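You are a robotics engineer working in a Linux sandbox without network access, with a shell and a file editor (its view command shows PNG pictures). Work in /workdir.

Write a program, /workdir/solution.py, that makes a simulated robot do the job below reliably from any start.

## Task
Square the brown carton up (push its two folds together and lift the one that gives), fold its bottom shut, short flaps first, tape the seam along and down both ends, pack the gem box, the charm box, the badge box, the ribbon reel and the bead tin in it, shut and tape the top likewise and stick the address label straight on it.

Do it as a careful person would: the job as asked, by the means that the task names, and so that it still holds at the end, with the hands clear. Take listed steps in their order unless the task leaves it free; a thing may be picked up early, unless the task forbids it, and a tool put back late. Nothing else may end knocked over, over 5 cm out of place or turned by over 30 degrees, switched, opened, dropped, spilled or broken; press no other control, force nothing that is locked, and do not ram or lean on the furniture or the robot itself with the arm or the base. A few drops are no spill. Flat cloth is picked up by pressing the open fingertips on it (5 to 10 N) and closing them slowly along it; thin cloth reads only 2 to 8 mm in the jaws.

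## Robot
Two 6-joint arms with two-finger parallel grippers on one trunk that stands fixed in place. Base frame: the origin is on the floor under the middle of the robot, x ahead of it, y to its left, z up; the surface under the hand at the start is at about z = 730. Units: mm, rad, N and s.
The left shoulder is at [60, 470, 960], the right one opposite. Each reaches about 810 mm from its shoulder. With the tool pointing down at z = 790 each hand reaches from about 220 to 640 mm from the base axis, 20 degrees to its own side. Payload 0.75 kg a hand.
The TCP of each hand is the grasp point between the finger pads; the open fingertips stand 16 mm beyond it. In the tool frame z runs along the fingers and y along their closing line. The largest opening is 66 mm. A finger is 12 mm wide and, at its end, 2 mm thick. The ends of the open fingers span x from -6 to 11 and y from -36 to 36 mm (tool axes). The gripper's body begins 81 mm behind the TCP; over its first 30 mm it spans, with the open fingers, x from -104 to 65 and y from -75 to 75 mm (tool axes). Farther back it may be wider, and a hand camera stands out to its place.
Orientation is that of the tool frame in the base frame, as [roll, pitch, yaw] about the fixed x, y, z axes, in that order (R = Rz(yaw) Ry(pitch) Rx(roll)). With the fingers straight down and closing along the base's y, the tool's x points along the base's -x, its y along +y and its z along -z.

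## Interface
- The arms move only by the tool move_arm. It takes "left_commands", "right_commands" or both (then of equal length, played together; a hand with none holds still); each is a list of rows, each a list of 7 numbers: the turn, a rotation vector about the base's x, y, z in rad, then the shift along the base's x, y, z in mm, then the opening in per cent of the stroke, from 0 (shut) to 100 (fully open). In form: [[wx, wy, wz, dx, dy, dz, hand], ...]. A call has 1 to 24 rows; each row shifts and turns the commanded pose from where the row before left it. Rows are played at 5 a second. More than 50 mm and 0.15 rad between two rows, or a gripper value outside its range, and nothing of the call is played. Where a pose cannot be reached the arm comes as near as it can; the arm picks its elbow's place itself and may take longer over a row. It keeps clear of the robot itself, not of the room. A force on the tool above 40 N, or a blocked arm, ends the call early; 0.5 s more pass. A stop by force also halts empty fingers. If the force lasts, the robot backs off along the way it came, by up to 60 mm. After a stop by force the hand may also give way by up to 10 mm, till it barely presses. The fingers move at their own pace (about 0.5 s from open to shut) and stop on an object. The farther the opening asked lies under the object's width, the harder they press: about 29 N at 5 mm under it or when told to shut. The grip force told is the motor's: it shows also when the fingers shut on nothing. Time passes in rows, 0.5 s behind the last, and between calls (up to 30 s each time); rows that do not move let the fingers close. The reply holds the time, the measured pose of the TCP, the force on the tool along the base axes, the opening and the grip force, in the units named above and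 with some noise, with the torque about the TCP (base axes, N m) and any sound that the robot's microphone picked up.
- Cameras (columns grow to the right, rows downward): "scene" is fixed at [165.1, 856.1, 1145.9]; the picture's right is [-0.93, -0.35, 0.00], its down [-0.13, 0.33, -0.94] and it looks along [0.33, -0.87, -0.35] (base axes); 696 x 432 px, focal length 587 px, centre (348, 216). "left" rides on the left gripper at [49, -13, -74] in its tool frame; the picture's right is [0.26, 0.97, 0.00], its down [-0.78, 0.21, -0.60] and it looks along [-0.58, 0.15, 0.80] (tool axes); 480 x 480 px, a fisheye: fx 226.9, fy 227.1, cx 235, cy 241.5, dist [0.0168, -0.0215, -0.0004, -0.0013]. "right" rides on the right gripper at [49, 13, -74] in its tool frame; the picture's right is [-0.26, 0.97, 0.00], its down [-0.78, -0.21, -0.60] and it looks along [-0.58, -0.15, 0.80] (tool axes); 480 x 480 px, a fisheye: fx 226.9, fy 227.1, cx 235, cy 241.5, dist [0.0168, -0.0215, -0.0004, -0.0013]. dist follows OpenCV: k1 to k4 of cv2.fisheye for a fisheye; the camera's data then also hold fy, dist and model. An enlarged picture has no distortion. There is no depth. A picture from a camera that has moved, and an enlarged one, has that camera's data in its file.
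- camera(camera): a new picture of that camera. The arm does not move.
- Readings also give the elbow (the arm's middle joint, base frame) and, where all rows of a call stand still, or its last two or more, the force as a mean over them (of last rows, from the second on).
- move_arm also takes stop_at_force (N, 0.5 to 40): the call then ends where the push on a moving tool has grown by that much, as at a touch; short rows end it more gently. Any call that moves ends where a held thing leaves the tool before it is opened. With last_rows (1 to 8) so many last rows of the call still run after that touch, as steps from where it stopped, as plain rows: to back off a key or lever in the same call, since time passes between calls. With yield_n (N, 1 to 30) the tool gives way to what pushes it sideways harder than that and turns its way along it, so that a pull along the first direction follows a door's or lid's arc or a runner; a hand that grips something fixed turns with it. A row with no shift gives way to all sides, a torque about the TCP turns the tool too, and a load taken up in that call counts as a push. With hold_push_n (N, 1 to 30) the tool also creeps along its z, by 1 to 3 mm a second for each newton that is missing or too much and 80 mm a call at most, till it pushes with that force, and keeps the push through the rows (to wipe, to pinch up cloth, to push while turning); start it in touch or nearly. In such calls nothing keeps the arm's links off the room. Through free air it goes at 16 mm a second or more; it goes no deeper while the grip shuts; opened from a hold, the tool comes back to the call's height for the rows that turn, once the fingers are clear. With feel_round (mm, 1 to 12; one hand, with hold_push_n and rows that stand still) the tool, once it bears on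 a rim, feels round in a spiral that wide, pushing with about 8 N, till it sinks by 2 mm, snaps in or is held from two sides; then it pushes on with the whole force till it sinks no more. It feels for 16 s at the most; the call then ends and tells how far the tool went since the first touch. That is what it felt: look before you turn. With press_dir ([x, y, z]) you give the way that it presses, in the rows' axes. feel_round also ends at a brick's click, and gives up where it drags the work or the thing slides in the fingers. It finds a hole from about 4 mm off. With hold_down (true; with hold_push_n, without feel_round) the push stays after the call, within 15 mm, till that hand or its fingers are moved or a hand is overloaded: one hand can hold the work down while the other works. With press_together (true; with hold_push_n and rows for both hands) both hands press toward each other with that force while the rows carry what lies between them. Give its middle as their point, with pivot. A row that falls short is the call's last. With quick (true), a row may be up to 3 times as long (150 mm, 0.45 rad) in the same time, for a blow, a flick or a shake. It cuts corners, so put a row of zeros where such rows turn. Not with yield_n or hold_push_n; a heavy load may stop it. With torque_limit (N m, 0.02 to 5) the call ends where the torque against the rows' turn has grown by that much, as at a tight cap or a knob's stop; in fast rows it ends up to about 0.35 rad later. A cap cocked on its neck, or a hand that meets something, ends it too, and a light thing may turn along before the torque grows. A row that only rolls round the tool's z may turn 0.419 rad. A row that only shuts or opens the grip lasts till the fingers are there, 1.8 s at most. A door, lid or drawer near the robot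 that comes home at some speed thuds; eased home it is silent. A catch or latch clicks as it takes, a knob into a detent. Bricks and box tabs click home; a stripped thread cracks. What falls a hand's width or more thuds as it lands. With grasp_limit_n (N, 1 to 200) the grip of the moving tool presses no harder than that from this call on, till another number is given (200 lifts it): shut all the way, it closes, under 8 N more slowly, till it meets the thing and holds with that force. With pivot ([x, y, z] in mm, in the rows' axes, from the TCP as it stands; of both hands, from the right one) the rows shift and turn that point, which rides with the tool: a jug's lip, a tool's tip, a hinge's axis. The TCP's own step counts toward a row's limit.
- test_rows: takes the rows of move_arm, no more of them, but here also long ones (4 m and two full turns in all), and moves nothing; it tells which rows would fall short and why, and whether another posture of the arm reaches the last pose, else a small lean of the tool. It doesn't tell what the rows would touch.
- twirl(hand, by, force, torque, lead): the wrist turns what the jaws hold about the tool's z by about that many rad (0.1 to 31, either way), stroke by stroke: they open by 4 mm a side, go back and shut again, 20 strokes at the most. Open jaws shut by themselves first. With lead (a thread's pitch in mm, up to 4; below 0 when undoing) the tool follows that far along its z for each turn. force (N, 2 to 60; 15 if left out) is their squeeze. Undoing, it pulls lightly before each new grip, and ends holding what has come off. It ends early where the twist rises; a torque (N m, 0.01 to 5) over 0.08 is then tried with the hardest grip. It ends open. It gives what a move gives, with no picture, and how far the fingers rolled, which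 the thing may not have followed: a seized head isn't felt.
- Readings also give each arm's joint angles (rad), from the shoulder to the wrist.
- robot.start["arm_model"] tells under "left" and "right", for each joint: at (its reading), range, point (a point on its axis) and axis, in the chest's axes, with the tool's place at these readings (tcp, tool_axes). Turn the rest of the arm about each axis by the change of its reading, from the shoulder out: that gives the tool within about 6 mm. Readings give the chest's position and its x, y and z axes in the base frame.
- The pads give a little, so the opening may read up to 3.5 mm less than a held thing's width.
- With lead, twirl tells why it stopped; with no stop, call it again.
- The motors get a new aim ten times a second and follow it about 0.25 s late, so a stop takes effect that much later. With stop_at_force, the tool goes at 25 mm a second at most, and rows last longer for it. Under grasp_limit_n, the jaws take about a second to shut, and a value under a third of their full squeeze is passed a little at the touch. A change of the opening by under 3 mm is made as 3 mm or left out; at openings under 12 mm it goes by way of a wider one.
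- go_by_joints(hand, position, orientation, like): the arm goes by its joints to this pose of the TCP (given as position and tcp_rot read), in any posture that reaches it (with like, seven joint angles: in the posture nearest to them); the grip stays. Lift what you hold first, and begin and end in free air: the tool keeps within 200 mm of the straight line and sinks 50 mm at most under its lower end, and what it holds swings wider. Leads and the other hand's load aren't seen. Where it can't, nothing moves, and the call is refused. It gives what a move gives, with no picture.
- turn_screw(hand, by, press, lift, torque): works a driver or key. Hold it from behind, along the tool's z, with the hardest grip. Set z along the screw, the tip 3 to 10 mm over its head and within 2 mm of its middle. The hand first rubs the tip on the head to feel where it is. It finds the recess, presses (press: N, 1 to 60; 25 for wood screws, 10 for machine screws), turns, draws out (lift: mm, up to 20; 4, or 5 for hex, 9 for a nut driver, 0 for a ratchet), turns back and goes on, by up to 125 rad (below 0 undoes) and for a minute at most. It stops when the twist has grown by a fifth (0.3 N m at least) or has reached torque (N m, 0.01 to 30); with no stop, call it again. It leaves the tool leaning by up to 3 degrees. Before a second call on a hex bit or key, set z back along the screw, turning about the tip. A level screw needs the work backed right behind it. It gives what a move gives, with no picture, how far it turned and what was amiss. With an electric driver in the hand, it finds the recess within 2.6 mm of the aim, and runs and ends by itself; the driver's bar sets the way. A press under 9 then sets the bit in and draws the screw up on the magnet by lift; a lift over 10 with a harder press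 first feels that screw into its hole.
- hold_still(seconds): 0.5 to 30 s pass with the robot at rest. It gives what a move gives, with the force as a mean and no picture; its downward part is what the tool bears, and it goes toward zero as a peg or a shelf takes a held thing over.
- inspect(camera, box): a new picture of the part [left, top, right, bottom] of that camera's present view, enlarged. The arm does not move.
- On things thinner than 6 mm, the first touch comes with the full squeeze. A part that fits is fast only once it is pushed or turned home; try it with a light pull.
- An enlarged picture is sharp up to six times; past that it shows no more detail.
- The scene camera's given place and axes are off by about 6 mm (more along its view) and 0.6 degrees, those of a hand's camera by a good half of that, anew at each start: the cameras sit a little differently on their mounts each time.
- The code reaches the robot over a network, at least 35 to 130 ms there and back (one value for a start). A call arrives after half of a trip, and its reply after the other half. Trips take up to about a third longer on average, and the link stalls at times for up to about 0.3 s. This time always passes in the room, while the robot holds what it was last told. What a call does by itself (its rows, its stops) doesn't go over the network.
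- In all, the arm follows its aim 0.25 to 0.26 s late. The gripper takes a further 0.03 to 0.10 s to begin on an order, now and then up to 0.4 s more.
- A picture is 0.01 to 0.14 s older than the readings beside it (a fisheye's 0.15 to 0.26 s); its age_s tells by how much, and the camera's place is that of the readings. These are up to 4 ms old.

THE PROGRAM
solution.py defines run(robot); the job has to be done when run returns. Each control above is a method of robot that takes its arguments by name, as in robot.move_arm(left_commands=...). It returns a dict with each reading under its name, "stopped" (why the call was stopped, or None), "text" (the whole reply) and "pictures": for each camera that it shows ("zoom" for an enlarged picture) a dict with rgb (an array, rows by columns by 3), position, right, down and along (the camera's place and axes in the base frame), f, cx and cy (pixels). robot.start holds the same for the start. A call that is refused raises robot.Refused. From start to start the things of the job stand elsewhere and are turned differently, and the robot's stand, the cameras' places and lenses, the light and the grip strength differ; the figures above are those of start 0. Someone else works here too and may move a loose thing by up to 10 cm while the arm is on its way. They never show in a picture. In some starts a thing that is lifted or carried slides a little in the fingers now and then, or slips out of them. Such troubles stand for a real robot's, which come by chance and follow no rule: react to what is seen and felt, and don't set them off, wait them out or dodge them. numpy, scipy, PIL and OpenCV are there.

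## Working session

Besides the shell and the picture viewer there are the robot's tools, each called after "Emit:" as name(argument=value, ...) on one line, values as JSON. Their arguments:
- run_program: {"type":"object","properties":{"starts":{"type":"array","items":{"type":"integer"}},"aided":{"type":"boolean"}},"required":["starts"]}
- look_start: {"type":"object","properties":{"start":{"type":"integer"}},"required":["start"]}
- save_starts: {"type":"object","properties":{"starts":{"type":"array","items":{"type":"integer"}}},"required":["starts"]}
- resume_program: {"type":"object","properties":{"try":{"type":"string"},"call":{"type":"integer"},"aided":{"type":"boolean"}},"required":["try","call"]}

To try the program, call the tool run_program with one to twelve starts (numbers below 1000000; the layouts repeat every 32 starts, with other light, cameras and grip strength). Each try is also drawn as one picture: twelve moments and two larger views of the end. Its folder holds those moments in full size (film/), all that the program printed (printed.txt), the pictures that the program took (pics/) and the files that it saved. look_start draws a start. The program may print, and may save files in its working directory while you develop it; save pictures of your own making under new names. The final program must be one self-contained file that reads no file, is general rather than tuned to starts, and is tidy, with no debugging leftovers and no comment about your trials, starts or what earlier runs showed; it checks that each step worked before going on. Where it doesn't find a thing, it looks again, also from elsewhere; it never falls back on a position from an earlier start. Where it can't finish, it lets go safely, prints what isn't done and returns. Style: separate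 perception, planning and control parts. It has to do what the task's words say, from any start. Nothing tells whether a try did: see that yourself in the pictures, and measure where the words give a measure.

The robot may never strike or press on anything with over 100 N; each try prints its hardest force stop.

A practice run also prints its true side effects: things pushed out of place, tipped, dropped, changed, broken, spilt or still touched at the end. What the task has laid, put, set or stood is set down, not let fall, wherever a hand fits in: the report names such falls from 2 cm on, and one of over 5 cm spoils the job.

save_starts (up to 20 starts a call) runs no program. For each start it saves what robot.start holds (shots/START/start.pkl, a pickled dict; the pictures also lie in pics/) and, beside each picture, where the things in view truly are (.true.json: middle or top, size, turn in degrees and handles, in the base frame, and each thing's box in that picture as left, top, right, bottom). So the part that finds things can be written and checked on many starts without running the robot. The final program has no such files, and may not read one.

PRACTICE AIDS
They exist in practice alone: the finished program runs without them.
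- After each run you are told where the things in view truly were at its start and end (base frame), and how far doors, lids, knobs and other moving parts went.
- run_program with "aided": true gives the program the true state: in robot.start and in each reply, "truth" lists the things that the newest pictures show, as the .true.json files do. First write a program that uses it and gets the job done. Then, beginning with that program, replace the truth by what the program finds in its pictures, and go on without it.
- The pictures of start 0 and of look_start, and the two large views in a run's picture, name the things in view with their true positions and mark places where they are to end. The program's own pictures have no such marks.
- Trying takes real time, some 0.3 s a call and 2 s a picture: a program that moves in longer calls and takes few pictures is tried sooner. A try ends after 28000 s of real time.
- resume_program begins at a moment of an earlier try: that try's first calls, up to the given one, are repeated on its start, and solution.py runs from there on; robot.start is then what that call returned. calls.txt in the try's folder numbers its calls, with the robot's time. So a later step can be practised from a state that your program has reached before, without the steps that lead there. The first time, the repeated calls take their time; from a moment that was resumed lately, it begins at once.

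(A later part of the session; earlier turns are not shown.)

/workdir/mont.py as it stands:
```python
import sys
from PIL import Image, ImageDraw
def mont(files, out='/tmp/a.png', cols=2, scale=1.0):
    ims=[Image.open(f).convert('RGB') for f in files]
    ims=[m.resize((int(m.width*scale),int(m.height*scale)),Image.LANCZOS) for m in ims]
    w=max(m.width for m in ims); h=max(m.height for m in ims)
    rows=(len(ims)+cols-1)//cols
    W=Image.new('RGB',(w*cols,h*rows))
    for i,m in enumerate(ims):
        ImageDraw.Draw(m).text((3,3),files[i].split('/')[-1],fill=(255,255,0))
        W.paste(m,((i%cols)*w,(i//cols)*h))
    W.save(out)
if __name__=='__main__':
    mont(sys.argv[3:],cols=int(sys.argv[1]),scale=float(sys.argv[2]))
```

Emit:
run_program(starts=[0], aided=true)

```text
start 0: the program ran to its end; ended at 3 s after 8 calls; force stops 0; side effects: none; picture: runs/004_start0/film.png
truly, at the start (base frame, mm): brown carton middle [394.0, 4.0, 732.0], turned -70.0 degrees; gem box middle [522.0, 226.0, 744.0], turned -125.0 degrees; brown carton inside top [357.0, -10.0, 808.0], turned -70.0 degrees; charm box middle [405.0, 206.0, 745.0], turned -165.0 degrees; badge box middle [530.0, 390.0, 742.0], turned 77.0 degrees; ribbon reel middle [418.0, 303.0, 744.0], turned 28.0 degrees; bead tin middle [630.0, 352.0, 743.0], turned -41.0 degrees; address label middle [528.0, -499.0, 805.0], turned -85.0 degrees; brown carton back bottom flap middle [366.0, -166.0, 741.0], turned to 0.0 degrees (shut 90.0, open 0.0); brown carton front bottom flap middle [315.0, -25.0, 732.0], turned to 0.0 degrees (shut 90.0, open 0.0); brown carton left bottom flap middle [307.0, 10.0, 738.0], turned to 0.0 degrees (shut 90.0, open 0.0); brown carton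 back wall middle [445.0, -138.0, 741.0], turned to 178.0 degrees (shut 90.0, open 0.0); brown carton left wall middle [383.0, 37.0, 738.0], turned to 2.0 degrees (shut 90.0, open 0.0); brown carton back top flap middle [524.0, -110.0, 741.0], turned to 0.0 degrees (shut 90.0, open 0.0); brown carton front top flap middle [473.0, 32.0, 732.0], turned to 0.0 degrees (shut 90.0, open 0.0); brown carton left top flap middle [458.0, 63.0, 738.0], turned to 0.0 degrees (shut 90.0, open 0.0)
truly, at the end (base frame, mm): brown carton middle [394.0, 4.0, 732.0], turned -70.0 degrees; gem box middle [522.0, 226.0, 744.0], turned -125.0 degrees; brown carton inside top [357.0, -10.0, 808.0], turned -70.0 degrees; charm box middle [405.0, 206.0, 745.0], turned -165.0 degrees; badge box middle [530.0, 390.0, 742.0], turned 77.0 degrees; ribbon reel middle [418.0, 303.0, 744.0], turned 28.0 degrees; bead tin middle [630.0, 352.0, 743.0], turned -41.0 degrees; address label middle [528.0, -499.0, 805.0], turned -85.0 degrees; red tape gun middle [499.0, -331.0, 759.0], turned 2.0 degrees; label feeder middle [554.0, -497.0, 767.0], turned -85.0 degrees; brown carton back bottom flap middle [366.0, -166.0, 741.0], turned to 0.0 degrees (shut 90.0, open 0.0); brown carton back wall middle [445.0, -138.0, 741.0], turned to 178.0 degrees (shut 90.0, open 0.0); brown carton back top flap middle [524.0, -110.0, 741.0], turned to 0.0 degrees (shut 90.0, open 0.0); brown carton left top flap middle [458.0, 63.0, 738.0], turned to 0.0 degrees (shut 90.0, open 0.0); brown carton left wall middle [383.0, 37.0, 738.0], turned to 2.0 degrees (shut 90.0, open 0.0); brown carton front top flap middle [473.0, 32.0, 732.0], turned to 0.0 degrees (shut 90.0, open 0.0)
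truly, parts that move: brown carton back bottom flap turns from 90 (shut) to 0 (open) degrees: 0 at the start, 0 to 0 on the way, 0 at the end; brown carton front bottom flap turns from 90 (shut) to 0 (open) degrees: 0 at the start, 0 to 0 on the way, 0 at the end; brown carton left bottom flap turns from 90 (shut) to 0 (open) degrees: 0 at the start, 0 to 0 on the way, 0 at the end; brown carton back wall turns from 90 (shut) to 0 (open) degrees: 178 at the start, 178 to 178 on the way, 178 at the end; brown carton left wall turns from 90 (shut) to 0 (open) degrees: 2 at the start, 2 to 2 on the way, 2 at the end; brown carton back top flap turns from 90 (shut) to 0 (open) degrees: 0 at the start, 0 to 0 on the way, 0 at the end; brown carton front top flap turns from 90 (shut) to 0 (open) degrees: 0 at the start, 0 to 0 on the way, 0 at the end; brown carton left top flap turns from 90 (shut) to 0 (open) degrees: 0 at the start, 0 to 0 on the way, 0 at the end
[]
[{'name': 'address label', 'centre': [528.0, -499.0, 805.0], 'size': [76.0, 114.0, 0.0], 'yaw': -85.0, 'tilt': 0, 'foot_top_z': [804.0, 806.0]}, {'name': 'red tape gun', 'centre': [499.0, -331.0, 759.0], 'size': [307.0, 125.0, 58.0], 'yaw': 2.0, 'tilt': 0, 'foot_top_z': [730.0, 788.0], 'handles': [[406.0, -351.0, 759.0]]}, {'name': 'label feeder', 'centre': [554.0, -497.0, 767.0], 'size': [120.0, 118.0, 75.0], 'yaw': -85.0, 'tilt': 0, 'foot_top_z': [730.0, 805.0]}]
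```

```bash
cd /workdir; python3 mont.py 2 1 runs/004_start0/pics/00[1-6]*.png
```

```text
(no output)
```

View /tmp/a.png

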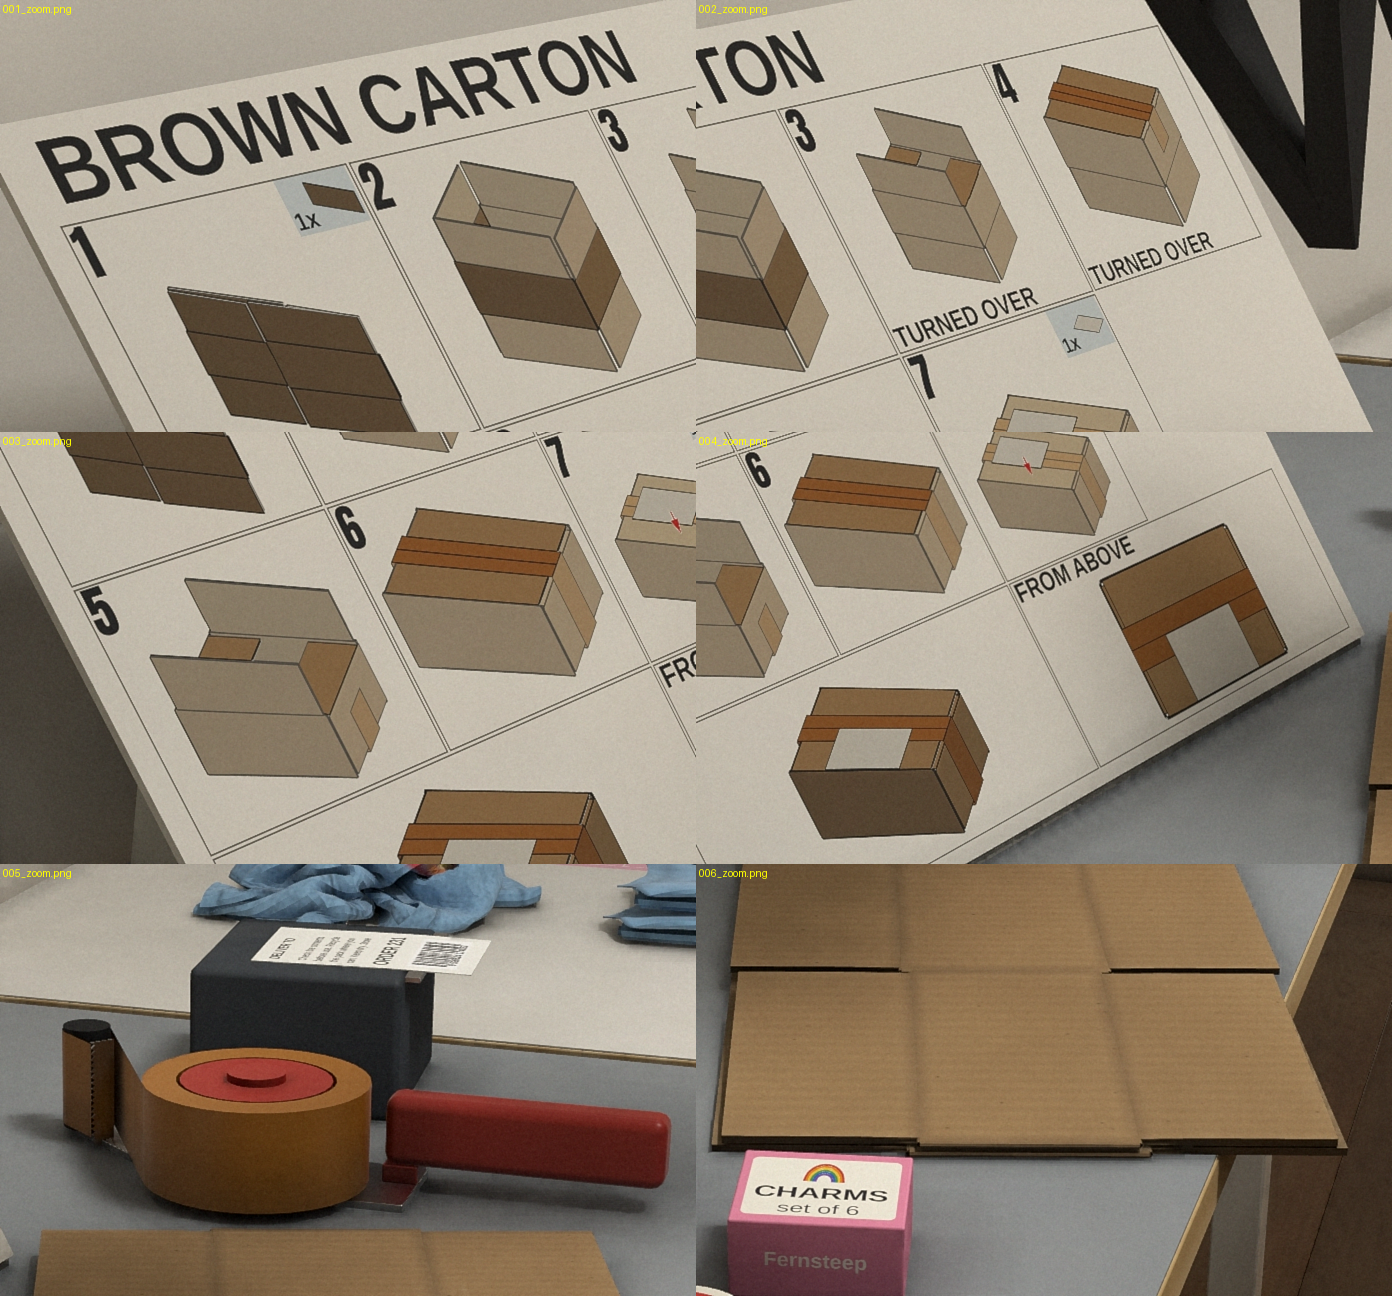

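```bash
mkdir -p /workdir/dev; cd /workdir/dev; cat > kin.py <<'E'
import math
import time

import cv2
import numpy as np
from scipy import ndimage
from scipy.optimize import least_squares
from scipy.spatial.transform import Rotation, Slerp

# ---------------------------------------------------------------- geometry
TABLE = 730.0
UP = np.array([0.0, 0.0, 1.0])
SIDE = {'left': 1.0, 'right': -1.0}


def vec(*a):
    return np.array(a, float)


def unit(a):
    a = np.asarray(a, float)
    return a / max(np.linalg.norm(a), 1e-12)


def rot(axis, deg):
    return Rotation.from_rotvec(unit(axis) * math.radians(deg)).as_matrix()


def rx(deg):
    return rot((1, 0, 0), deg)


def ry(deg):
    return rot((0, 1, 0), deg)


def rz(deg):
    return rot((0, 0, 1), deg)


def rotvec(R):
    return Rotation.from_matrix(R).as_rotvec()


def pose(R=None, p=(0, 0, 0)):
    T = np.eye(4)
    if R is not None:
        T[:3, :3] = R
    T[:3, 3] = p
    return T


def shift(x, y=None, z=None):
    return pose(None, x if y is None else (x, y, z))


def inv(T):
    return pose(T[:3, :3].T, -T[:3, :3].T @ T[:3, 3])


def apply(T, pts):
    return np.asarray(pts, float) @ T[:3, :3].T + T[:3, 3]


def frame(z, y):
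    """Tool axes with the fingers along z and the closing line as near y as may be."""
    z = unit(z)
    x = unit(np.cross(y, z))
    return np.column_stack([x, np.cross(z, x), z])


def blend(A, B, s):
    R = Rotation.from_rotvec(s * rotvec(B[:3, :3] @ A[:3, :3].T)).as_matrix() @ A[:3, :3]
    return pose(R, A[:3, 3] + s * (B[:3, 3] - A[:3, 3]))


def gap(A, B):
    """Distance in mm and angle in rad between two poses."""
    return np.linalg.norm(A[:3, 3] - B[:3, 3]), np.linalg.norm(rotvec(A[:3, :3] @ B[:3, :3].T))


def wrap(deg, period=360.0):
    return (deg + period / 2) % period - period / 2


def heading(v):
    return math.degrees(math.atan2(v[1], v[0]))


DOWN = frame((0, 0, -1), (0, 1, 0))

# ---------------------------------------------------------------- arm model
UPPER, FORE, HAND_LEN, BEND = 305.9, 300.0, 200.0, 0.1974
LOW = vec(-3.05, -1.81, 0.035, -3.05, -1.83, -3.05)
HIGH = vec(3.05, 1.22, 3.10, 3.05, 2.19, 3.05)


def shoulder(side):
    return vec(60.0, 470.0 * SIDE[side], 960.0)


def chain(side, q):
    """Tool pose, and the points and axes of the six joints."""
    s = -SIDE[side]
    d = math.degrees
    R1 = rz(d(s * q[0]))
    R2 = R1 @ ry(d(q[1]))
    R3 = R2 @ ry(d(q[2]))
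    R4 = R3 @ rz(d(s * q[3]))
    R5 = R4 @ ry(d(q[4]))
    R6 = R5 @ rz(d(s * q[5]))
    top = shoulder(side)
    elbow = top + R2 @ vec(math.sin(BEND), 0, math.cos(BEND)) * UPPER
    wrist = elbow + R3[:, 2] * FORE
    points = np.array([top, top, elbow, wrist, wrist, wrist])
    axes = np.array([s * UP, R1[:, 1], R1[:, 1], s * R3[:, 2], R4[:, 1], s * R5[:, 2]])
    return pose(R6, wrist + R6[:, 2] * HAND_LEN), points, axes


def joints_for(side, T, near=None):
    """Joint angles for a tool pose (elbow up, wrist nearest to `near`); None out of reach."""
    s = -SIDE[side]
    w = T[:3, 3] - T[:3, 2] * HAND_LEN - shoulder(side)
    reach = np.linalg.norm(w)
    if not 120 < reach < UPPER + FORE:
        return None
    inner = math.acos((UPPER ** 2 + reach ** 2 - FORE ** 2) / (2 * UPPER * reach))
    knee = math.pi - math.acos((UPPER ** 2 + FORE ** 2 - reach ** 2) / (2 * UPPER * FORE))
    turn = math.atan2(w[1], w[0])
    q1 = math.atan2(math.hypot(w[0], w[1]), w[2]) - inner - BEND
    q2 = knee + BEND
    M = (rz(math.degrees(turn)) @ ry(math.degrees(q1 + q2))).T @ T[:3, :3]
    options = []
    for sign in (1, -1):
        a = math.atan2(sign * M[1, 2], sign * M[0, 2])
        c = math.atan2(sign * M[2, 1], -sign * M[2, 0])
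        options.append(vec(s * turn, q1, q2, s * a, sign * math.acos(np.clip(M[2, 2], -1, 1)), s * c))
    if near is None:
        return options[0]
    return min(options, key=lambda q: np.abs(np.angle(np.exp(1j * (q - near))))[3:].sum())
E
cat > t_kin.py <<'E'
from kin import *
import pickle
for i in (0,1,2,5):
    d=pickle.load(open(f'../shots/{i}/start.pkl','rb'))
    for s in SIDE:
        q=np.delete(d[s+'_joint angles'],2)
        T=chain(s,q)[0]
        Tr=pose(Rotation.from_euler('xyz',d[s+'_tcp_rot']).as_matrix(),d[s+'_position'])
        print(s,np.round(Tr[:3,3]),np.round(gap(T,Tr),3), np.round(joints_for(s,Tr)-q,3), d['chest position'], d['arm_model'][s]['point'][1])
E
python3 t_kin.py
```

```text
left [ 428.  284. 1030.] [0.992 0.003] [-0.001 -0.003  0.001  0.001 -0.001 -0.   ] [0.1, -0.0, 960.1] [60.0, 470.0, 0.0]
right [ 342.  -85. 1006.] [0.754 0.002] [ 0.001 -0.001 -0.     0.001  0.001 -0.001] [0.1, -0.0, 960.1] [60.0, -470.0, 0.0]
left [ 397.  328. 1038.] [0.531 0.003] [-0.001 -0.002  0.001  0.001 -0.     0.002] [-0.1, 0.0, 959.8] [60.0, 470.0, 0.0]
right [ 351.  -18. 1007.] [0.887 0.002] [ 0.001 -0.003  0.003 -0.001 -0.001  0.   ] [-0.1, 0.0, 959.8] [60.0, -470.0, 0.0]
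left [420. 316. 976.] [0.713 0.003] [-0.001 -0.003  0.002 -0.001 -0.002  0.001] [-0.1, 0.1, 960.1] [60.0, 470.0, 0.0]
right [349. -43. 990.] [0.891 0.002] [ 0.    -0.002  0.001 -0.002 -0.     0.   ] [-0.1, 0.1, 960.1] [60.0, -470.0, 0.0]
left [ 359.  332. 1060.] [0.55  0.001] [ 0.    -0.002  0.002 -0.001 -0.     0.   ] [0.2, -0.2, 960.1] [60.0, 470.0, 0.0]
right [287. -12. 995.] [0.387 0.002] [-0.    -0.001  0.    -0.     0.001  0.002] [0.2, -0.2, 960.1] [60.0, -470.0, 0.0]
```

```bash
cd /workdir; cat > solution.py <<'E'
import numpy as np, os, sys, time
def run(robot):
    def p(r,tag): print(tag,r['t'],r['right_position'],r['right_tcp_rot'],r['right_force'],r['right_width'],r['stopped'])
    p(robot.start,'start')
    Z=[0,0,0,0,0,0,100]
    for i in range(2): p(robot.move_arm(right_commands=[Z]),'zero')
    p(robot.move_arm(right_commands=[[0,0,0,0,0,-25,100]]*4),'z-100')
    for i in range(2): p(robot.move_arm(right_commands=[Z]),'zero')
    for i in range(5): p(robot.move_arm(right_commands=[[0,0,0,0,0,2,100]]),'z+2')
    for i in range(5): p(robot.move_arm(right_commands=[[0,0,0,2,0,0,100]]),'x+2')
    for i in range(5): p(robot.move_arm(right_commands=[[0,0,0,-2,0,0,100]]),'x-2')
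    p(robot.move_arm(right_commands=[[0,0,0,0,-25,0,0]]*4),'y-100')
    p(robot.move_arm(right_commands=[[0,0,0,0,0,-25,0]]*4),'z-100')
    r=robot.move_arm(right_commands=[[0,0,0,0,0,-5,0]]*24,stop_at_force=10);p(r,'touch'); print(r['text'])
    for i in range(2): p(robot.move_arm(right_commands=[[0,0,0,0,0,0,0]]),'zero')
    for i in range(3): p(robot.move_arm(right_commands=[[0,0,0,0,0,-5,0]]),'z-5')
    for i in range(5): p(robot.move_arm(right_commands=[[0,0,0,0,0,5,0]]),'z+5')
    p(robot.move_arm(right_commands=[[0,0,0,0,0,25,0]]*4),'z+100')
    r=robot.test_rows(right_commands=[[0,0,0,200,200,0,0]]); print(r['text'])
    r=robot.move_arm(right_commands=[[0,0,0,25,25,0,0]]*8); print(r['text'])
    p(robot.move_arm(right_commands=[[0,0,0,-25,-25,0,0]]*8),'back')
E
```

```text
(no output)
```

Emit:
run_program(starts=[0])

```text
start 0: the program ran to its end; ended at 36 s after 37 calls; force stops 0; side effects: none; picture: runs/005_start0/film.png
truly, at the start (base frame, mm): brown carton middle [394.0, 4.0, 732.0], turned -70.0 degrees; gem box middle [522.0, 226.0, 744.0], turned -125.0 degrees; brown carton inside top [357.0, -10.0, 808.0], turned -70.0 degrees; charm box middle [405.0, 206.0, 745.0], turned -165.0 degrees; badge box middle [530.0, 390.0, 742.0], turned 77.0 degrees; ribbon reel middle [418.0, 303.0, 744.0], turned 28.0 degrees; bead tin middle [630.0, 352.0, 743.0], turned -41.0 degrees; address label middle [528.0, -499.0, 805.0], turned -85.0 degrees; brown carton back bottom flap middle [366.0, -166.0, 741.0], turned to 0.0 degrees (shut 90.0, open 0.0); brown carton front bottom flap middle [315.0, -25.0, 732.0], turned to 0.0 degrees (shut 90.0, open 0.0); brown carton left bottom flap middle [307.0, 10.0, 738.0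], turned to 0.0 degrees (shut 90.0, open 0.0); brown carton back wall middle [445.0, -138.0, 741.0], turned to 178.0 degrees (shut 90.0, open 0.0); brown carton left wall middle [383.0, 37.0, 738.0], turned to 2.0 degrees (shut 90.0, open 0.0); brown carton back top flap middle [524.0, -110.0, 741.0], turned to 0.0 degrees (shut 90.0, open 0.0); brown carton front top flap middle [473.0, 32.0, 732.0], turned to 0.0 degrees (shut 90.0, open 0.0); brown carton left top flap middle [458.0, 63.0, 738.0], turned to 0.0 degrees (shut 90.0, open 0.0)
truly, at the end (base frame, mm): brown carton middle [395.0, 3.0, 732.0], turned -71.0 degrees; gem box middle [522.0, 226.0, 744.0], turned -125.0 degrees; brown carton inside top [357.0, -10.0, 809.0], turned -71.0 degrees; charm box middle [405.0, 206.0, 745.0], turned -165.0 degrees; badge box middle [530.0, 390.0, 742.0], turned 77.0 degrees; ribbon reel middle [418.0, 303.0, 744.0], turned 28.0 degrees; bead tin middle [630.0, 352.0, 743.0], turned -41.0 degrees; address label middle [528.0, -499.0, 805.0], turned -85.0 degrees; brown carton back bottom flap middle [365.0, -166.0, 741.0], turned to 0.6 degrees (shut 90.0, open 0.0); brown carton back wall middle [444.0, -138.0, 741.0], turned to 178.0 degrees (shut 90.0, open 0.0); brown carton front bottom flap middle [315.0, -25.0, 732.0], turned to 0.0 degrees (shut 90.0, open 0.0); red tape gun middle [499.0, -331.0, 759.0], turned 2.0 degrees; brown carton left bottom flap middle [307.0, 10.0, 738.0], turned to 0.0 degrees (shut 90.0, open 0.0); brown carton back top flap middle [523.0, -110.0, 741.0], turned to 0.0 degrees (shut 90.0, open 0.0); brown carton left wall middle [383.0, 36.0, 738.0], turned to 2.0 degrees (shut 90.0, open 0.0); brown carton front top flap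 middle [474.0, 31.0, 732.0], turned to 0.0 degrees (shut 90.0, open 0.0)
truly, parts that move: brown carton back bottom flap turns from 90 (shut) to 0 (open) degrees: 0 at the start, 0 to 0.7 on the way, 0.6 at the end; brown carton front bottom flap turns from 90 (shut) to 0 (open) degrees: 0 at the start, 0 to 0 on the way, 0 at the end; brown carton left bottom flap turns from 90 (shut) to 0 (open) degrees: 0 at the start, 0 to 0 on the way, 0 at the end; brown carton back wall turns from 90 (shut) to 0 (open) degrees: 178 at the start, 178 to 178 on the way, 178 at the end; brown carton left wall turns from 90 (shut) to 0 (open) degrees: 2 at the start, 2 to 2 on the way, 2 at the end; brown carton back top flap turns from 90 (shut) to 0 (open) degrees: 0 at the start, 0 to 0 on the way, 0 at the end; brown carton front top flap turns from 90 (shut) to 0 (open) degrees: 0 at the start, 0 to 0 on the way, 0 at the end; brown carton left top flap turns from 90 (shut) to 0 (open) degrees: 0 at the start, 0 to 0 on the way, 0 at the end
e: [0.09, -0.12, 0.02]
right_width: 0.0
right_finger_force: 20.3
right_joint angles: [0.792, 0.55, 0.0, 1.894, 0.003, 0.705, 0.785]
right_elbow: [206.0, -322.1, 1184.9]
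right joints allow a turn about the tool's z of: [2.269, -3.84]
chest position: [-0.0, -0.0, 960.1]
chest axes: [[1.0, 0.0, 0.0001], [0.0, 1.0, 0.0], [-0.0001, 0.0, 1.0]]
stopped in row 16 (right hand): the force on the tool changed by as much as was asked; the commanded pose now lies on the row's line, as far along as the tool got
zero 23.9 [339.8, -185.4, 755.3] [-3.138, -0.005, -3.138] [0.4, 0.7, 1.1] 0.0 None
zero 24.6 [339.8, -185.3, 755.4] [-3.138, -0.005, -3.138] [0.4, 0.4, 1.1] 0.0 None
z-5 25.4 [340.5, -184.7, 755.0] [3.142, -0.002, -3.138] [-2.4, -1.6, 7.5] 0.0 None
z-5 26.2 [340.7, -184.7, 754.7] [3.142, -0.002, -3.138] [-5.4, -6.2, 17.7] 0.0 None
z-5 26.9 [341.4, -184.1, 754.7] [3.138, 0.002, -3.138] [-8.7, -8.8, 28.8] 0.0 None
z+5 27.7 [341.4, -184.1, 754.8] [3.138, 0.002, -3.138] [-6.8, -7.2, 20.2] 0.0 None
z+5 28.5 [341.3, -184.0, 754.9] [3.138, 0.0, -3.138] [-2.5, -3.3, 9.4] 0.0 None
z+5 29.2 [341.2, -184.1, 755.1] [3.14, 0.0, -3.138] [0.9, 1.2, -0.2] 0.0 None
z+5 30.0 [338.9, -186.3, 755.4] [-3.133, -0.012, -3.138] [3.3, 3.4, -5.7] 0.0 None
z+5 30.8 [338.0, -187.3, 758.3] [-3.128, -0.016, -3.138] [3.0, 3.5, -6.1] 0.0 None
z+100 32.1 [338.0, -186.0, 857.0] [-3.126, -0.021, -3.135] [0.3, 1.5, -5.8] 0.0 None
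right hand would fall short: row 1 (row 1: the arm is stretched; short by 88.0 mm and 0.0 rad; no clear posture reaches the last pose from here)
t: 34.0
left_position: [428.6, 283.8, 1030.0]
left_tcp_rot: [3.131, -0.017, 3.14]
left_force: [-0.2, -0.5, 0.4]
left_torque: [0.02, 0.01, -0.02]
left_width: 65.9
left_finger_force: 0.1
left_joint angles: [0.468, 0.197, 0.0, 1.415, 0.0, 1.55, 0.466]
left_elbow: [165.0, 417.1, 1242.1]
right_position: [474.0, -46.6, 856.9]
right_tcp_rot: [-3.126, -0.021, -3.129]
right_force: [-6.0, -7.4, 1.3]
right_torque: [-0.07, 0.14, 0.14]
right_width: 0.0
right_finger_force: 20.9
right_joint angles: [0.796, 1.162, 0.0, 0.3, 0.003, 1.703, 0.784]
right_elbow: [269.2, -256.1, 1023.9]
right hand out of reach, approached as far as the arm can: row 6 (row 6: the arm is stretched; short by 18.0 mm and 0.0 rad)
right joints allow a turn about the tool's z of: [2.269, -3.84]
chest position: [0.1, -0.0, 960.1]
chest axes: [[1.0, 0.0, 0.0], [0.0, 1.0, 0.0], [0.0, 0.0, 1.0]]
back 36.4 [279.1, -247.5, 863.2] [-3.134, -0.009, -3.135] [6.3, 5.3, -3.2] 0.0 None
```

```bash
cd /workdir; head -36 runs/005_start0/printed.txt
```

```text
start 0.0 [341.9, -85.3, 1005.6] [-3.124, -0.014, -3.135] [-0.1, -0.5, -1.3] 65.9 None
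zero 1.3 [341.4, -85.2, 1005.6] [-3.126, -0.016, -3.136] [-0.8, -0.7, 0.5] 65.9 None
zero 2.1 [341.5, -85.2, 1005.6] [-3.126, -0.016, -3.136] [-0.9, -0.7, -0.5] 65.9 None
z-100 3.4 [341.7, -86.0, 912.6] [-3.134, -0.009, -3.138] [0.6, 0.8, 3.7] 65.9 None
zero 4.2 [341.8, -85.9, 912.1] [-3.134, -0.007, -3.138] [0.3, 1.0, 3.4] 65.9 None
zero 5.0 [341.6, -86.1, 911.9] [-3.134, -0.009, -3.138] [0.7, 0.7, 3.9] 65.9 None
z+2 5.7 [341.6, -86.2, 911.8] [-3.134, -0.009, -3.138] [-0.8, -0.1, 1.6] 65.9 None
z+2 6.5 [340.9, -86.9, 911.8] [-3.13, -0.012, -3.138] [-2.0, -1.8, 0.6] 65.9 None
z+2 7.3 [340.4, -87.6, 911.7] [-3.126, -0.014, -3.138] [0.1, -1.5, -0.7] 65.9 None
z+2 8.0 [339.6, -88.8, 911.8] [-3.121, -0.017, -3.138] [-1.1, -1.8, -1.3] 65.9 None
z+2 8.8 [339.7, -88.8, 913.5] [-3.119, -0.019, -3.138] [-4.0, -5.0, -3.8] 65.9 None
x+2 9.6 [340.4, -87.5, 915.0] [-3.122, -0.017, -3.138] [-6.5, -7.6, -1.6] 65.9 None
x+2 10.4 [341.4, -86.3, 917.5] [-3.126, -0.014, -3.138] [-8.0, -8.7, -1.4] 65.9 None
x+2 11.2 [343.1, -86.8, 918.1] [-3.126, -0.014, -3.138] [-8.4, -9.8, -0.9] 65.9 None
x+2 11.9 [345.1, -87.1, 917.7] [-3.126, -0.014, -3.136] [-7.3, -8.5, -1.1] 65.9 None
x+2 12.7 [346.4, -86.9, 917.7] [-3.126, -0.014, -3.136] [-7.4, -7.4, 0.0] 65.9 None
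x-2 13.5 [346.8, -87.1, 917.7] [-3.126, -0.014, -3.136] [-2.2, -3.2, 1.0] 65.9 None
x-2 14.2 [347.0, -86.9, 917.8] [-3.128, -0.013, -3.136] [2.8, 2.9, 1.9] 65.9 None
x-2 15.0 [346.9, -87.5, 916.2] [-3.126, -0.014, -3.136] [3.9, 4.8, 1.7] 65.9 None
x-2 15.8 [345.4, -87.6, 914.8] [-3.124, -0.016, -3.138] [4.8, 5.5, 1.6] 65.9 None
x-2 16.5 [344.1, -87.7, 914.0] [-3.123, -0.017, -3.138] [6.4, 7.7, 0.4] 65.9 None
y-100 17.9 [340.1, -183.7, 914.0] [-3.122, -0.021, -3.14] [6.9, 9.0, -1.1] 0.0 None
z-100 19.3 [340.5, -184.0, 822.9] [-3.136, -0.007, -3.136] [-0.9, 2.3, 3.1] 0.0 None
touch 23.1 [339.8, -185.4, 755.3] [-3.138, -0.005, -3.138] [-0.5, 0.0, 1.8] 0.0 stopped in row 16 (right hand): the force on the tool changed by as much as was asked; the commanded pose now lies on the row's line, as far along as the tool got
t: 23.1
left_position: [428.6, 283.8, 1030.0]
left_tcp_rot: [3.131, -0.017, 3.14]
left_force: [0.9, -0.3, 0.3]
left_torque: [0.0, 0.06, -0.02]
left_width: 65.9
left_finger_force: 0.1
left_joint angles: [0.468, 0.197, 0.0, 1.415, 0.0, 1.55, 0.466]
left_elbow: [165.0, 417.1, 1242.1]
right_position: [339.8, -185.4, 755.3]
right_tcp_rot: [-3.138, -0.005, -3.138]
right_force: [-0.5, 0.0, 1.8]
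```

```bash
cd /workdir/dev; cat > cam.py <<'E'

# ---------------------------------------------------------------- cameras
class View:
    """A picture with its camera: projects points and casts rays."""

    def __init__(self, pic, T=None):
        self.pic = pic
        self.rgb = np.ascontiguousarray(pic['rgb'])
        self.h, self.w = self.rgb.shape[:2]
        self.f = vec(pic['f'], pic.get('fy', pic['f']))
        self.c = vec(pic['cx'], pic['cy'])
        self.dist = np.asarray(pic['dist'], float) if pic.get('model') == 'fisheye' else None
        if T is None:
            u, _, vt = np.linalg.svd(np.column_stack([pic['right'], pic['down'], pic['along']]))
            T = pose(u @ vt, pic['position'])
        self.T = T

    def moved(self, T):
        return View(self.pic, T)

    @property
    def eye(self):
        return self.T[:3, 3]

    def _bent(self, t):
        k, t2 = self.dist, t * t
        return t * (1 + t2 * (k[0] + t2 * (k[1] + t2 * (k[2] + t2 * k[3]))))

    def pixel_of(self, p):
        """Pixels of points given in the camera's own axes."""
        if self.dist is None:
            return p[..., :2] / np.maximum(p[..., 2:], 1e-3) * self.f + self.c - 0.5
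        r = np.maximum(np.hypot(p[..., 0], p[..., 1]), 1e-9)
        t = np.minimum(np.arctan2(r, p[..., 2]), 1.45)
        return p[..., :2] * (self._bent(t) / r)[..., None] * self.f + self.c - 0.5

    def project(self, pts):
        return self.pixel_of((np.asarray(pts, float) - self.eye) @ self.T[:3, :3])

    def own_rays(self, px):
        m = (np.asarray(px, float) + 0.5 - self.c) / self.f
        if self.dist is None:
            d = np.concatenate([m, np.ones_like(m[..., :1])], -1)
            return d / np.linalg.norm(d, axis=-1, keepdims=True)
        r = np.maximum(np.linalg.norm(m, axis=-1), 1e-9)
        grid = np.linspace(0, 1.45, 300)
        t = np.interp(r, self._bent(grid), grid)
        return np.concatenate([m * (np.sin(t) / r)[..., None], np.cos(t)[..., None]], -1)

    def rays(self, px):
        return self.own_rays(px) @ self.T[:3, :3].T

    def on_plane(self, px, point, normal=UP):
        d = self.rays(px)
        point = vec(0, 0, point) if np.isscalar(point) else point
        return self.eye + d * (((point - self.eye) @ normal) / (d @ normal))[..., None]
E
cat > util.py <<'E'
import json,glob,pickle,os,sys
exec(open('/workdir/dev/kin.py').read()); exec(open('/workdir/dev/cam.py').read())
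from PIL import Image
def loadpic(f):
    f=f[:-4] if f.endswith('.png') else f
    d=json.load(open(f+'.json')); d['rgb']=np.array(Image.open(f+'.png').convert('RGB')); return d
def truth(i):
    T={}
    for c in ('scene','left','right'):
        for t in json.load(open(f'/workdir/shots/{i}/pics/000_{c}.true.json'))['things']: T[t['name']]=t
    return T
def save(im,f='/tmp/a.png'): Image.fromarray(im).save(f)
def grid(ims,cols):
    h=max(m.shape[0] for m in ims); w=max(m.shape[1] for m in ims)
    W=np.zeros((h*((len(ims)+cols-1)//cols),w*cols,3),np.uint8)
    for i,m in enumerate(ims):
        if m.ndim==2: m=np.dstack([m]*3)
        W[(i//cols)*h:(i//cols)*h+m.shape[0],(i%cols)*w:(i%cols)*w+m.shape[1]]=m
    return W
def poly(im,v,pts,col=(0,255,0),closed=True,s=1):
    pts=np.asarray(pts,float)
    if closed: pts=np.vstack([pts,pts[:1]])
    q=np.vstack([np.linspace(a,b,12) for a,b in zip(pts[:-1],pts[1:])])
    px=(v.project(q)+0.5)*s-0.5
    cv2.polylines(im,[np.round(px*16).astype(np.int32)],False,col,1,cv2.LINE_AA,4)
E
cat > t1.py <<'E'
from util import *
ims=[]
for i in (0,1,2,3,6,7):
    T=truth(i)
    v=View(loadpic(f'../shots/{i}/pics/000_left')); im=v.rgb.copy()
    for n in ('gem box','charm box','badge box','ribbon reel','bead tin'):
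        t=T[n]; P=pose(rz(t['yaw']),t['centre']); a,b,c=np.array(t['size'])/2
        poly(im,v,apply(P,[(a,b,c),(-a,b,c),(-a,-b,c),(a,-b,c)]))
    ims.append(im[:330])
save(grid(ims,3))
E
python3 t1.py
```

```text
(no output)
```

View /tmp/a.png

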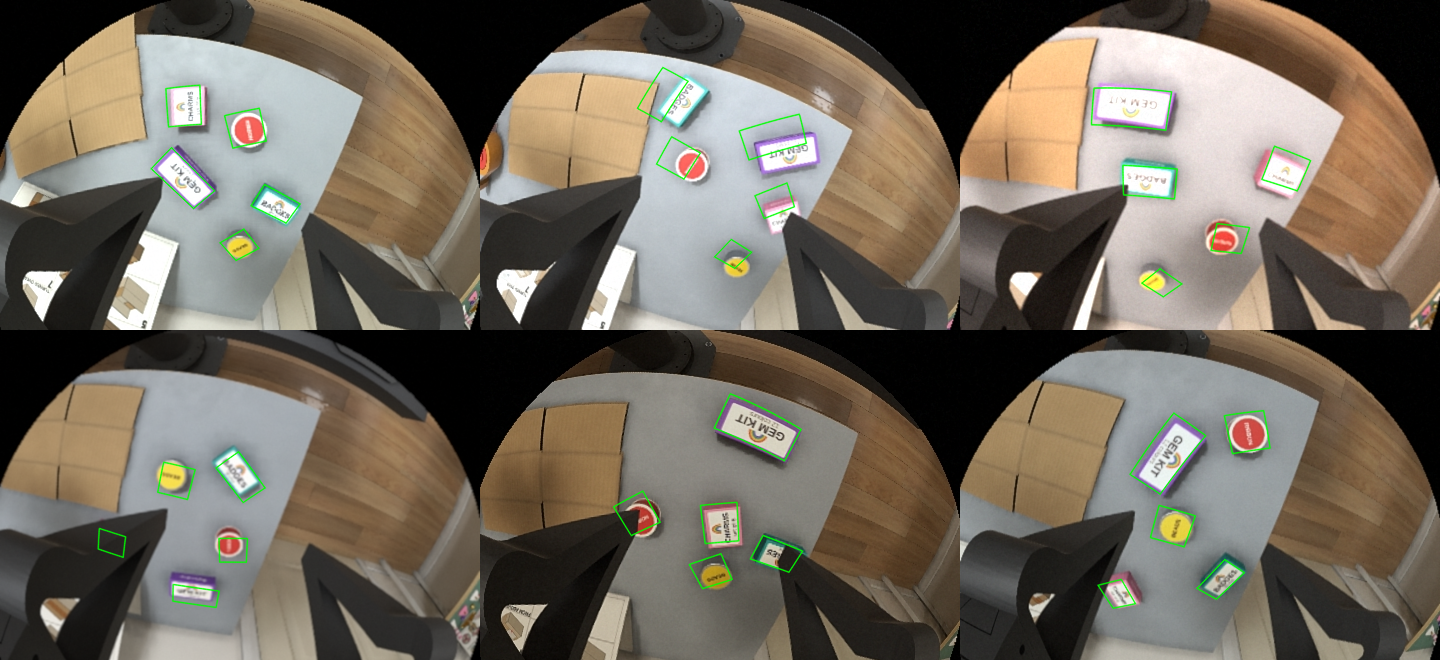

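```bash
cd /workdir/dev; cat > ctl0.py <<'E'

class Rig:
    def __init__(self, robot):
        self.robot = robot
        self.note(robot.start)
        self.cmd = {s: self.read(s) for s in SIDE}
        self.grip = {s: min(100.0, self.r[s + '_width'] / 0.66) for s in SIDE}

    def note(self, r):
        self.r = r
        return r

    def read(self, s):
        return pose(Rotation.from_euler('xyz', self.r[s + '_tcp_rot']).as_matrix(), self.r[s + '_position'])

    def q(self, s):
        return np.delete(self.r[s + '_joint angles'], 2)

    def play(self, paths, grip=None, step=40.0, turn=0.13, **opts):
        """paths: side -> list of poses, equal length"""
        self.grip.update(grip or {})
        paths = {s: p if isinstance(p, list) else [p] for s, p in paths.items()}
        dense = {s: [self.cmd[s]] for s in paths}
        for k in range(len(next(iter(paths.values())))):
            n = max(max(d / step, a / turn) for d, a in (gap(dense[s][-1], paths[s][k]) for s in paths))
            n = max(1, math.ceil(n))
            for s in paths:
                A = dense[s][-1]
                dense[s] += [blend(A, paths[s][k], (i + 1) / n) for i in range(n)]
        total = len(next(iter(dense.values()))) - 1
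        for a in range(0, total, 24):
            args = {}
            for s, P in dense.items():
                args[s + '_commands'] = [[*map(float, rotvec(B[:3, :3] @ A[:3, :3].T)), *map(float, B[:3, 3] - A[:3, 3]), float(self.grip[s])]
                                         for A, B in zip(P[a:a + 24], P[a + 1:a + 25])]
            r = self.note(self.robot.move_arm(**args, **opts))
            for s, P in dense.items():
                self.cmd[s] = P[min(a + 24, total)]
            if r['stopped'] or 'out of reach' in r['text']:
                print('STOP', r['stopped'], [l for l in r['text'].split('\n') if 'reach' in l])
                for s in dense:
                    self.cmd[s] = self.read(s)
                if r['stopped']:
                    return r
        return r
E
cat > log.py <<'E'

import pickle as _pk
class _Log:
    """Development only: records every call."""
    def __init__(self, robot):
        self._r = robot; self.Refused = robot.Refused; self.start = robot.start; self.n = 0
        self._f = open('log.pkl', 'wb'); self._put('start', {}, robot.start); self.last = robot.start
    def _put(self, name, kw, r):
        d = {k: v for k, v in r.items() if k != 'pictures'}
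        d['pictures'] = {c: {k: v for k, v in p.items() if k != 'rgb'} for c, p in r.get('pictures', {}).items()}
        _pk.dump((self.n, name, kw, d), self._f); self._f.flush()
    def __getattr__(self, name):
        f = getattr(self._r, name)
        def g(**kw):
            r = f(**kw); self.n += 1; self._put(name, kw, r); self.last = r
            for l in r['text'].split('\n'):
                if any(w in l for w in ('sound', 'heard', 'microphone')): print('   [%d]' % self.n, l)
            return r
        return g
E
cat > e_cal.py <<'E'

def run(robot):
    robot=_Log(robot); g=Rig(robot); rng=np.random.default_rng(1)
    for k in range(26):
        P={}
        for s in SIDE:
            while True:
                p=vec(rng.uniform(270,480),SIDE[s]*rng.uniform(150,420),rng.uniform(900,1050))
                if k%3==0 and s=='left': p[1]=rng.uniform(20,150)
                if k%3==1 and s=='right': p[1]=-rng.uniform(20,150)
                R=rot((rng.normal(),rng.normal(),0),rng.uniform(0,40))@rz(rng.uniform(-100,100)-SIDE[s]*20)@DOWN
                T=pose(R,p); q=joints_for(s,T)
                if q is None or q[2]<0.6 or q[4]<0.4 or q[4]>2.0 or abs(q[5])>2.7: continue
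                if any(joints_for(s,blend(g.cmd[s],T,a)) is None for a in np.linspace(0,1,9)): continue
                w=p-R[:,2]*200
                if SIDE[s]*w[1]<(130 if SIDE[s]*p[1]>150 else 60): continue
                P[s]=T;break
        if abs(P['left'][1,3]-P['right'][1,3])<300: continue
        g.play(P,grip={'left':100,'right':100})
        robot.hold_still(seconds=0.5)
        robot.camera(camera='left'); robot.camera(camera='right')
E
cat > mk.sh <<'E'
#!/bin/bash
cd /workdir/dev; cat "$@" > /workdir/solution.py; python3 -m py_compile /workdir/solution.py
E
chmod +x mk.sh; ./mk.sh kin.py cam.py ctl0.py log.py e_cal.py
```

```text
(no output)
```

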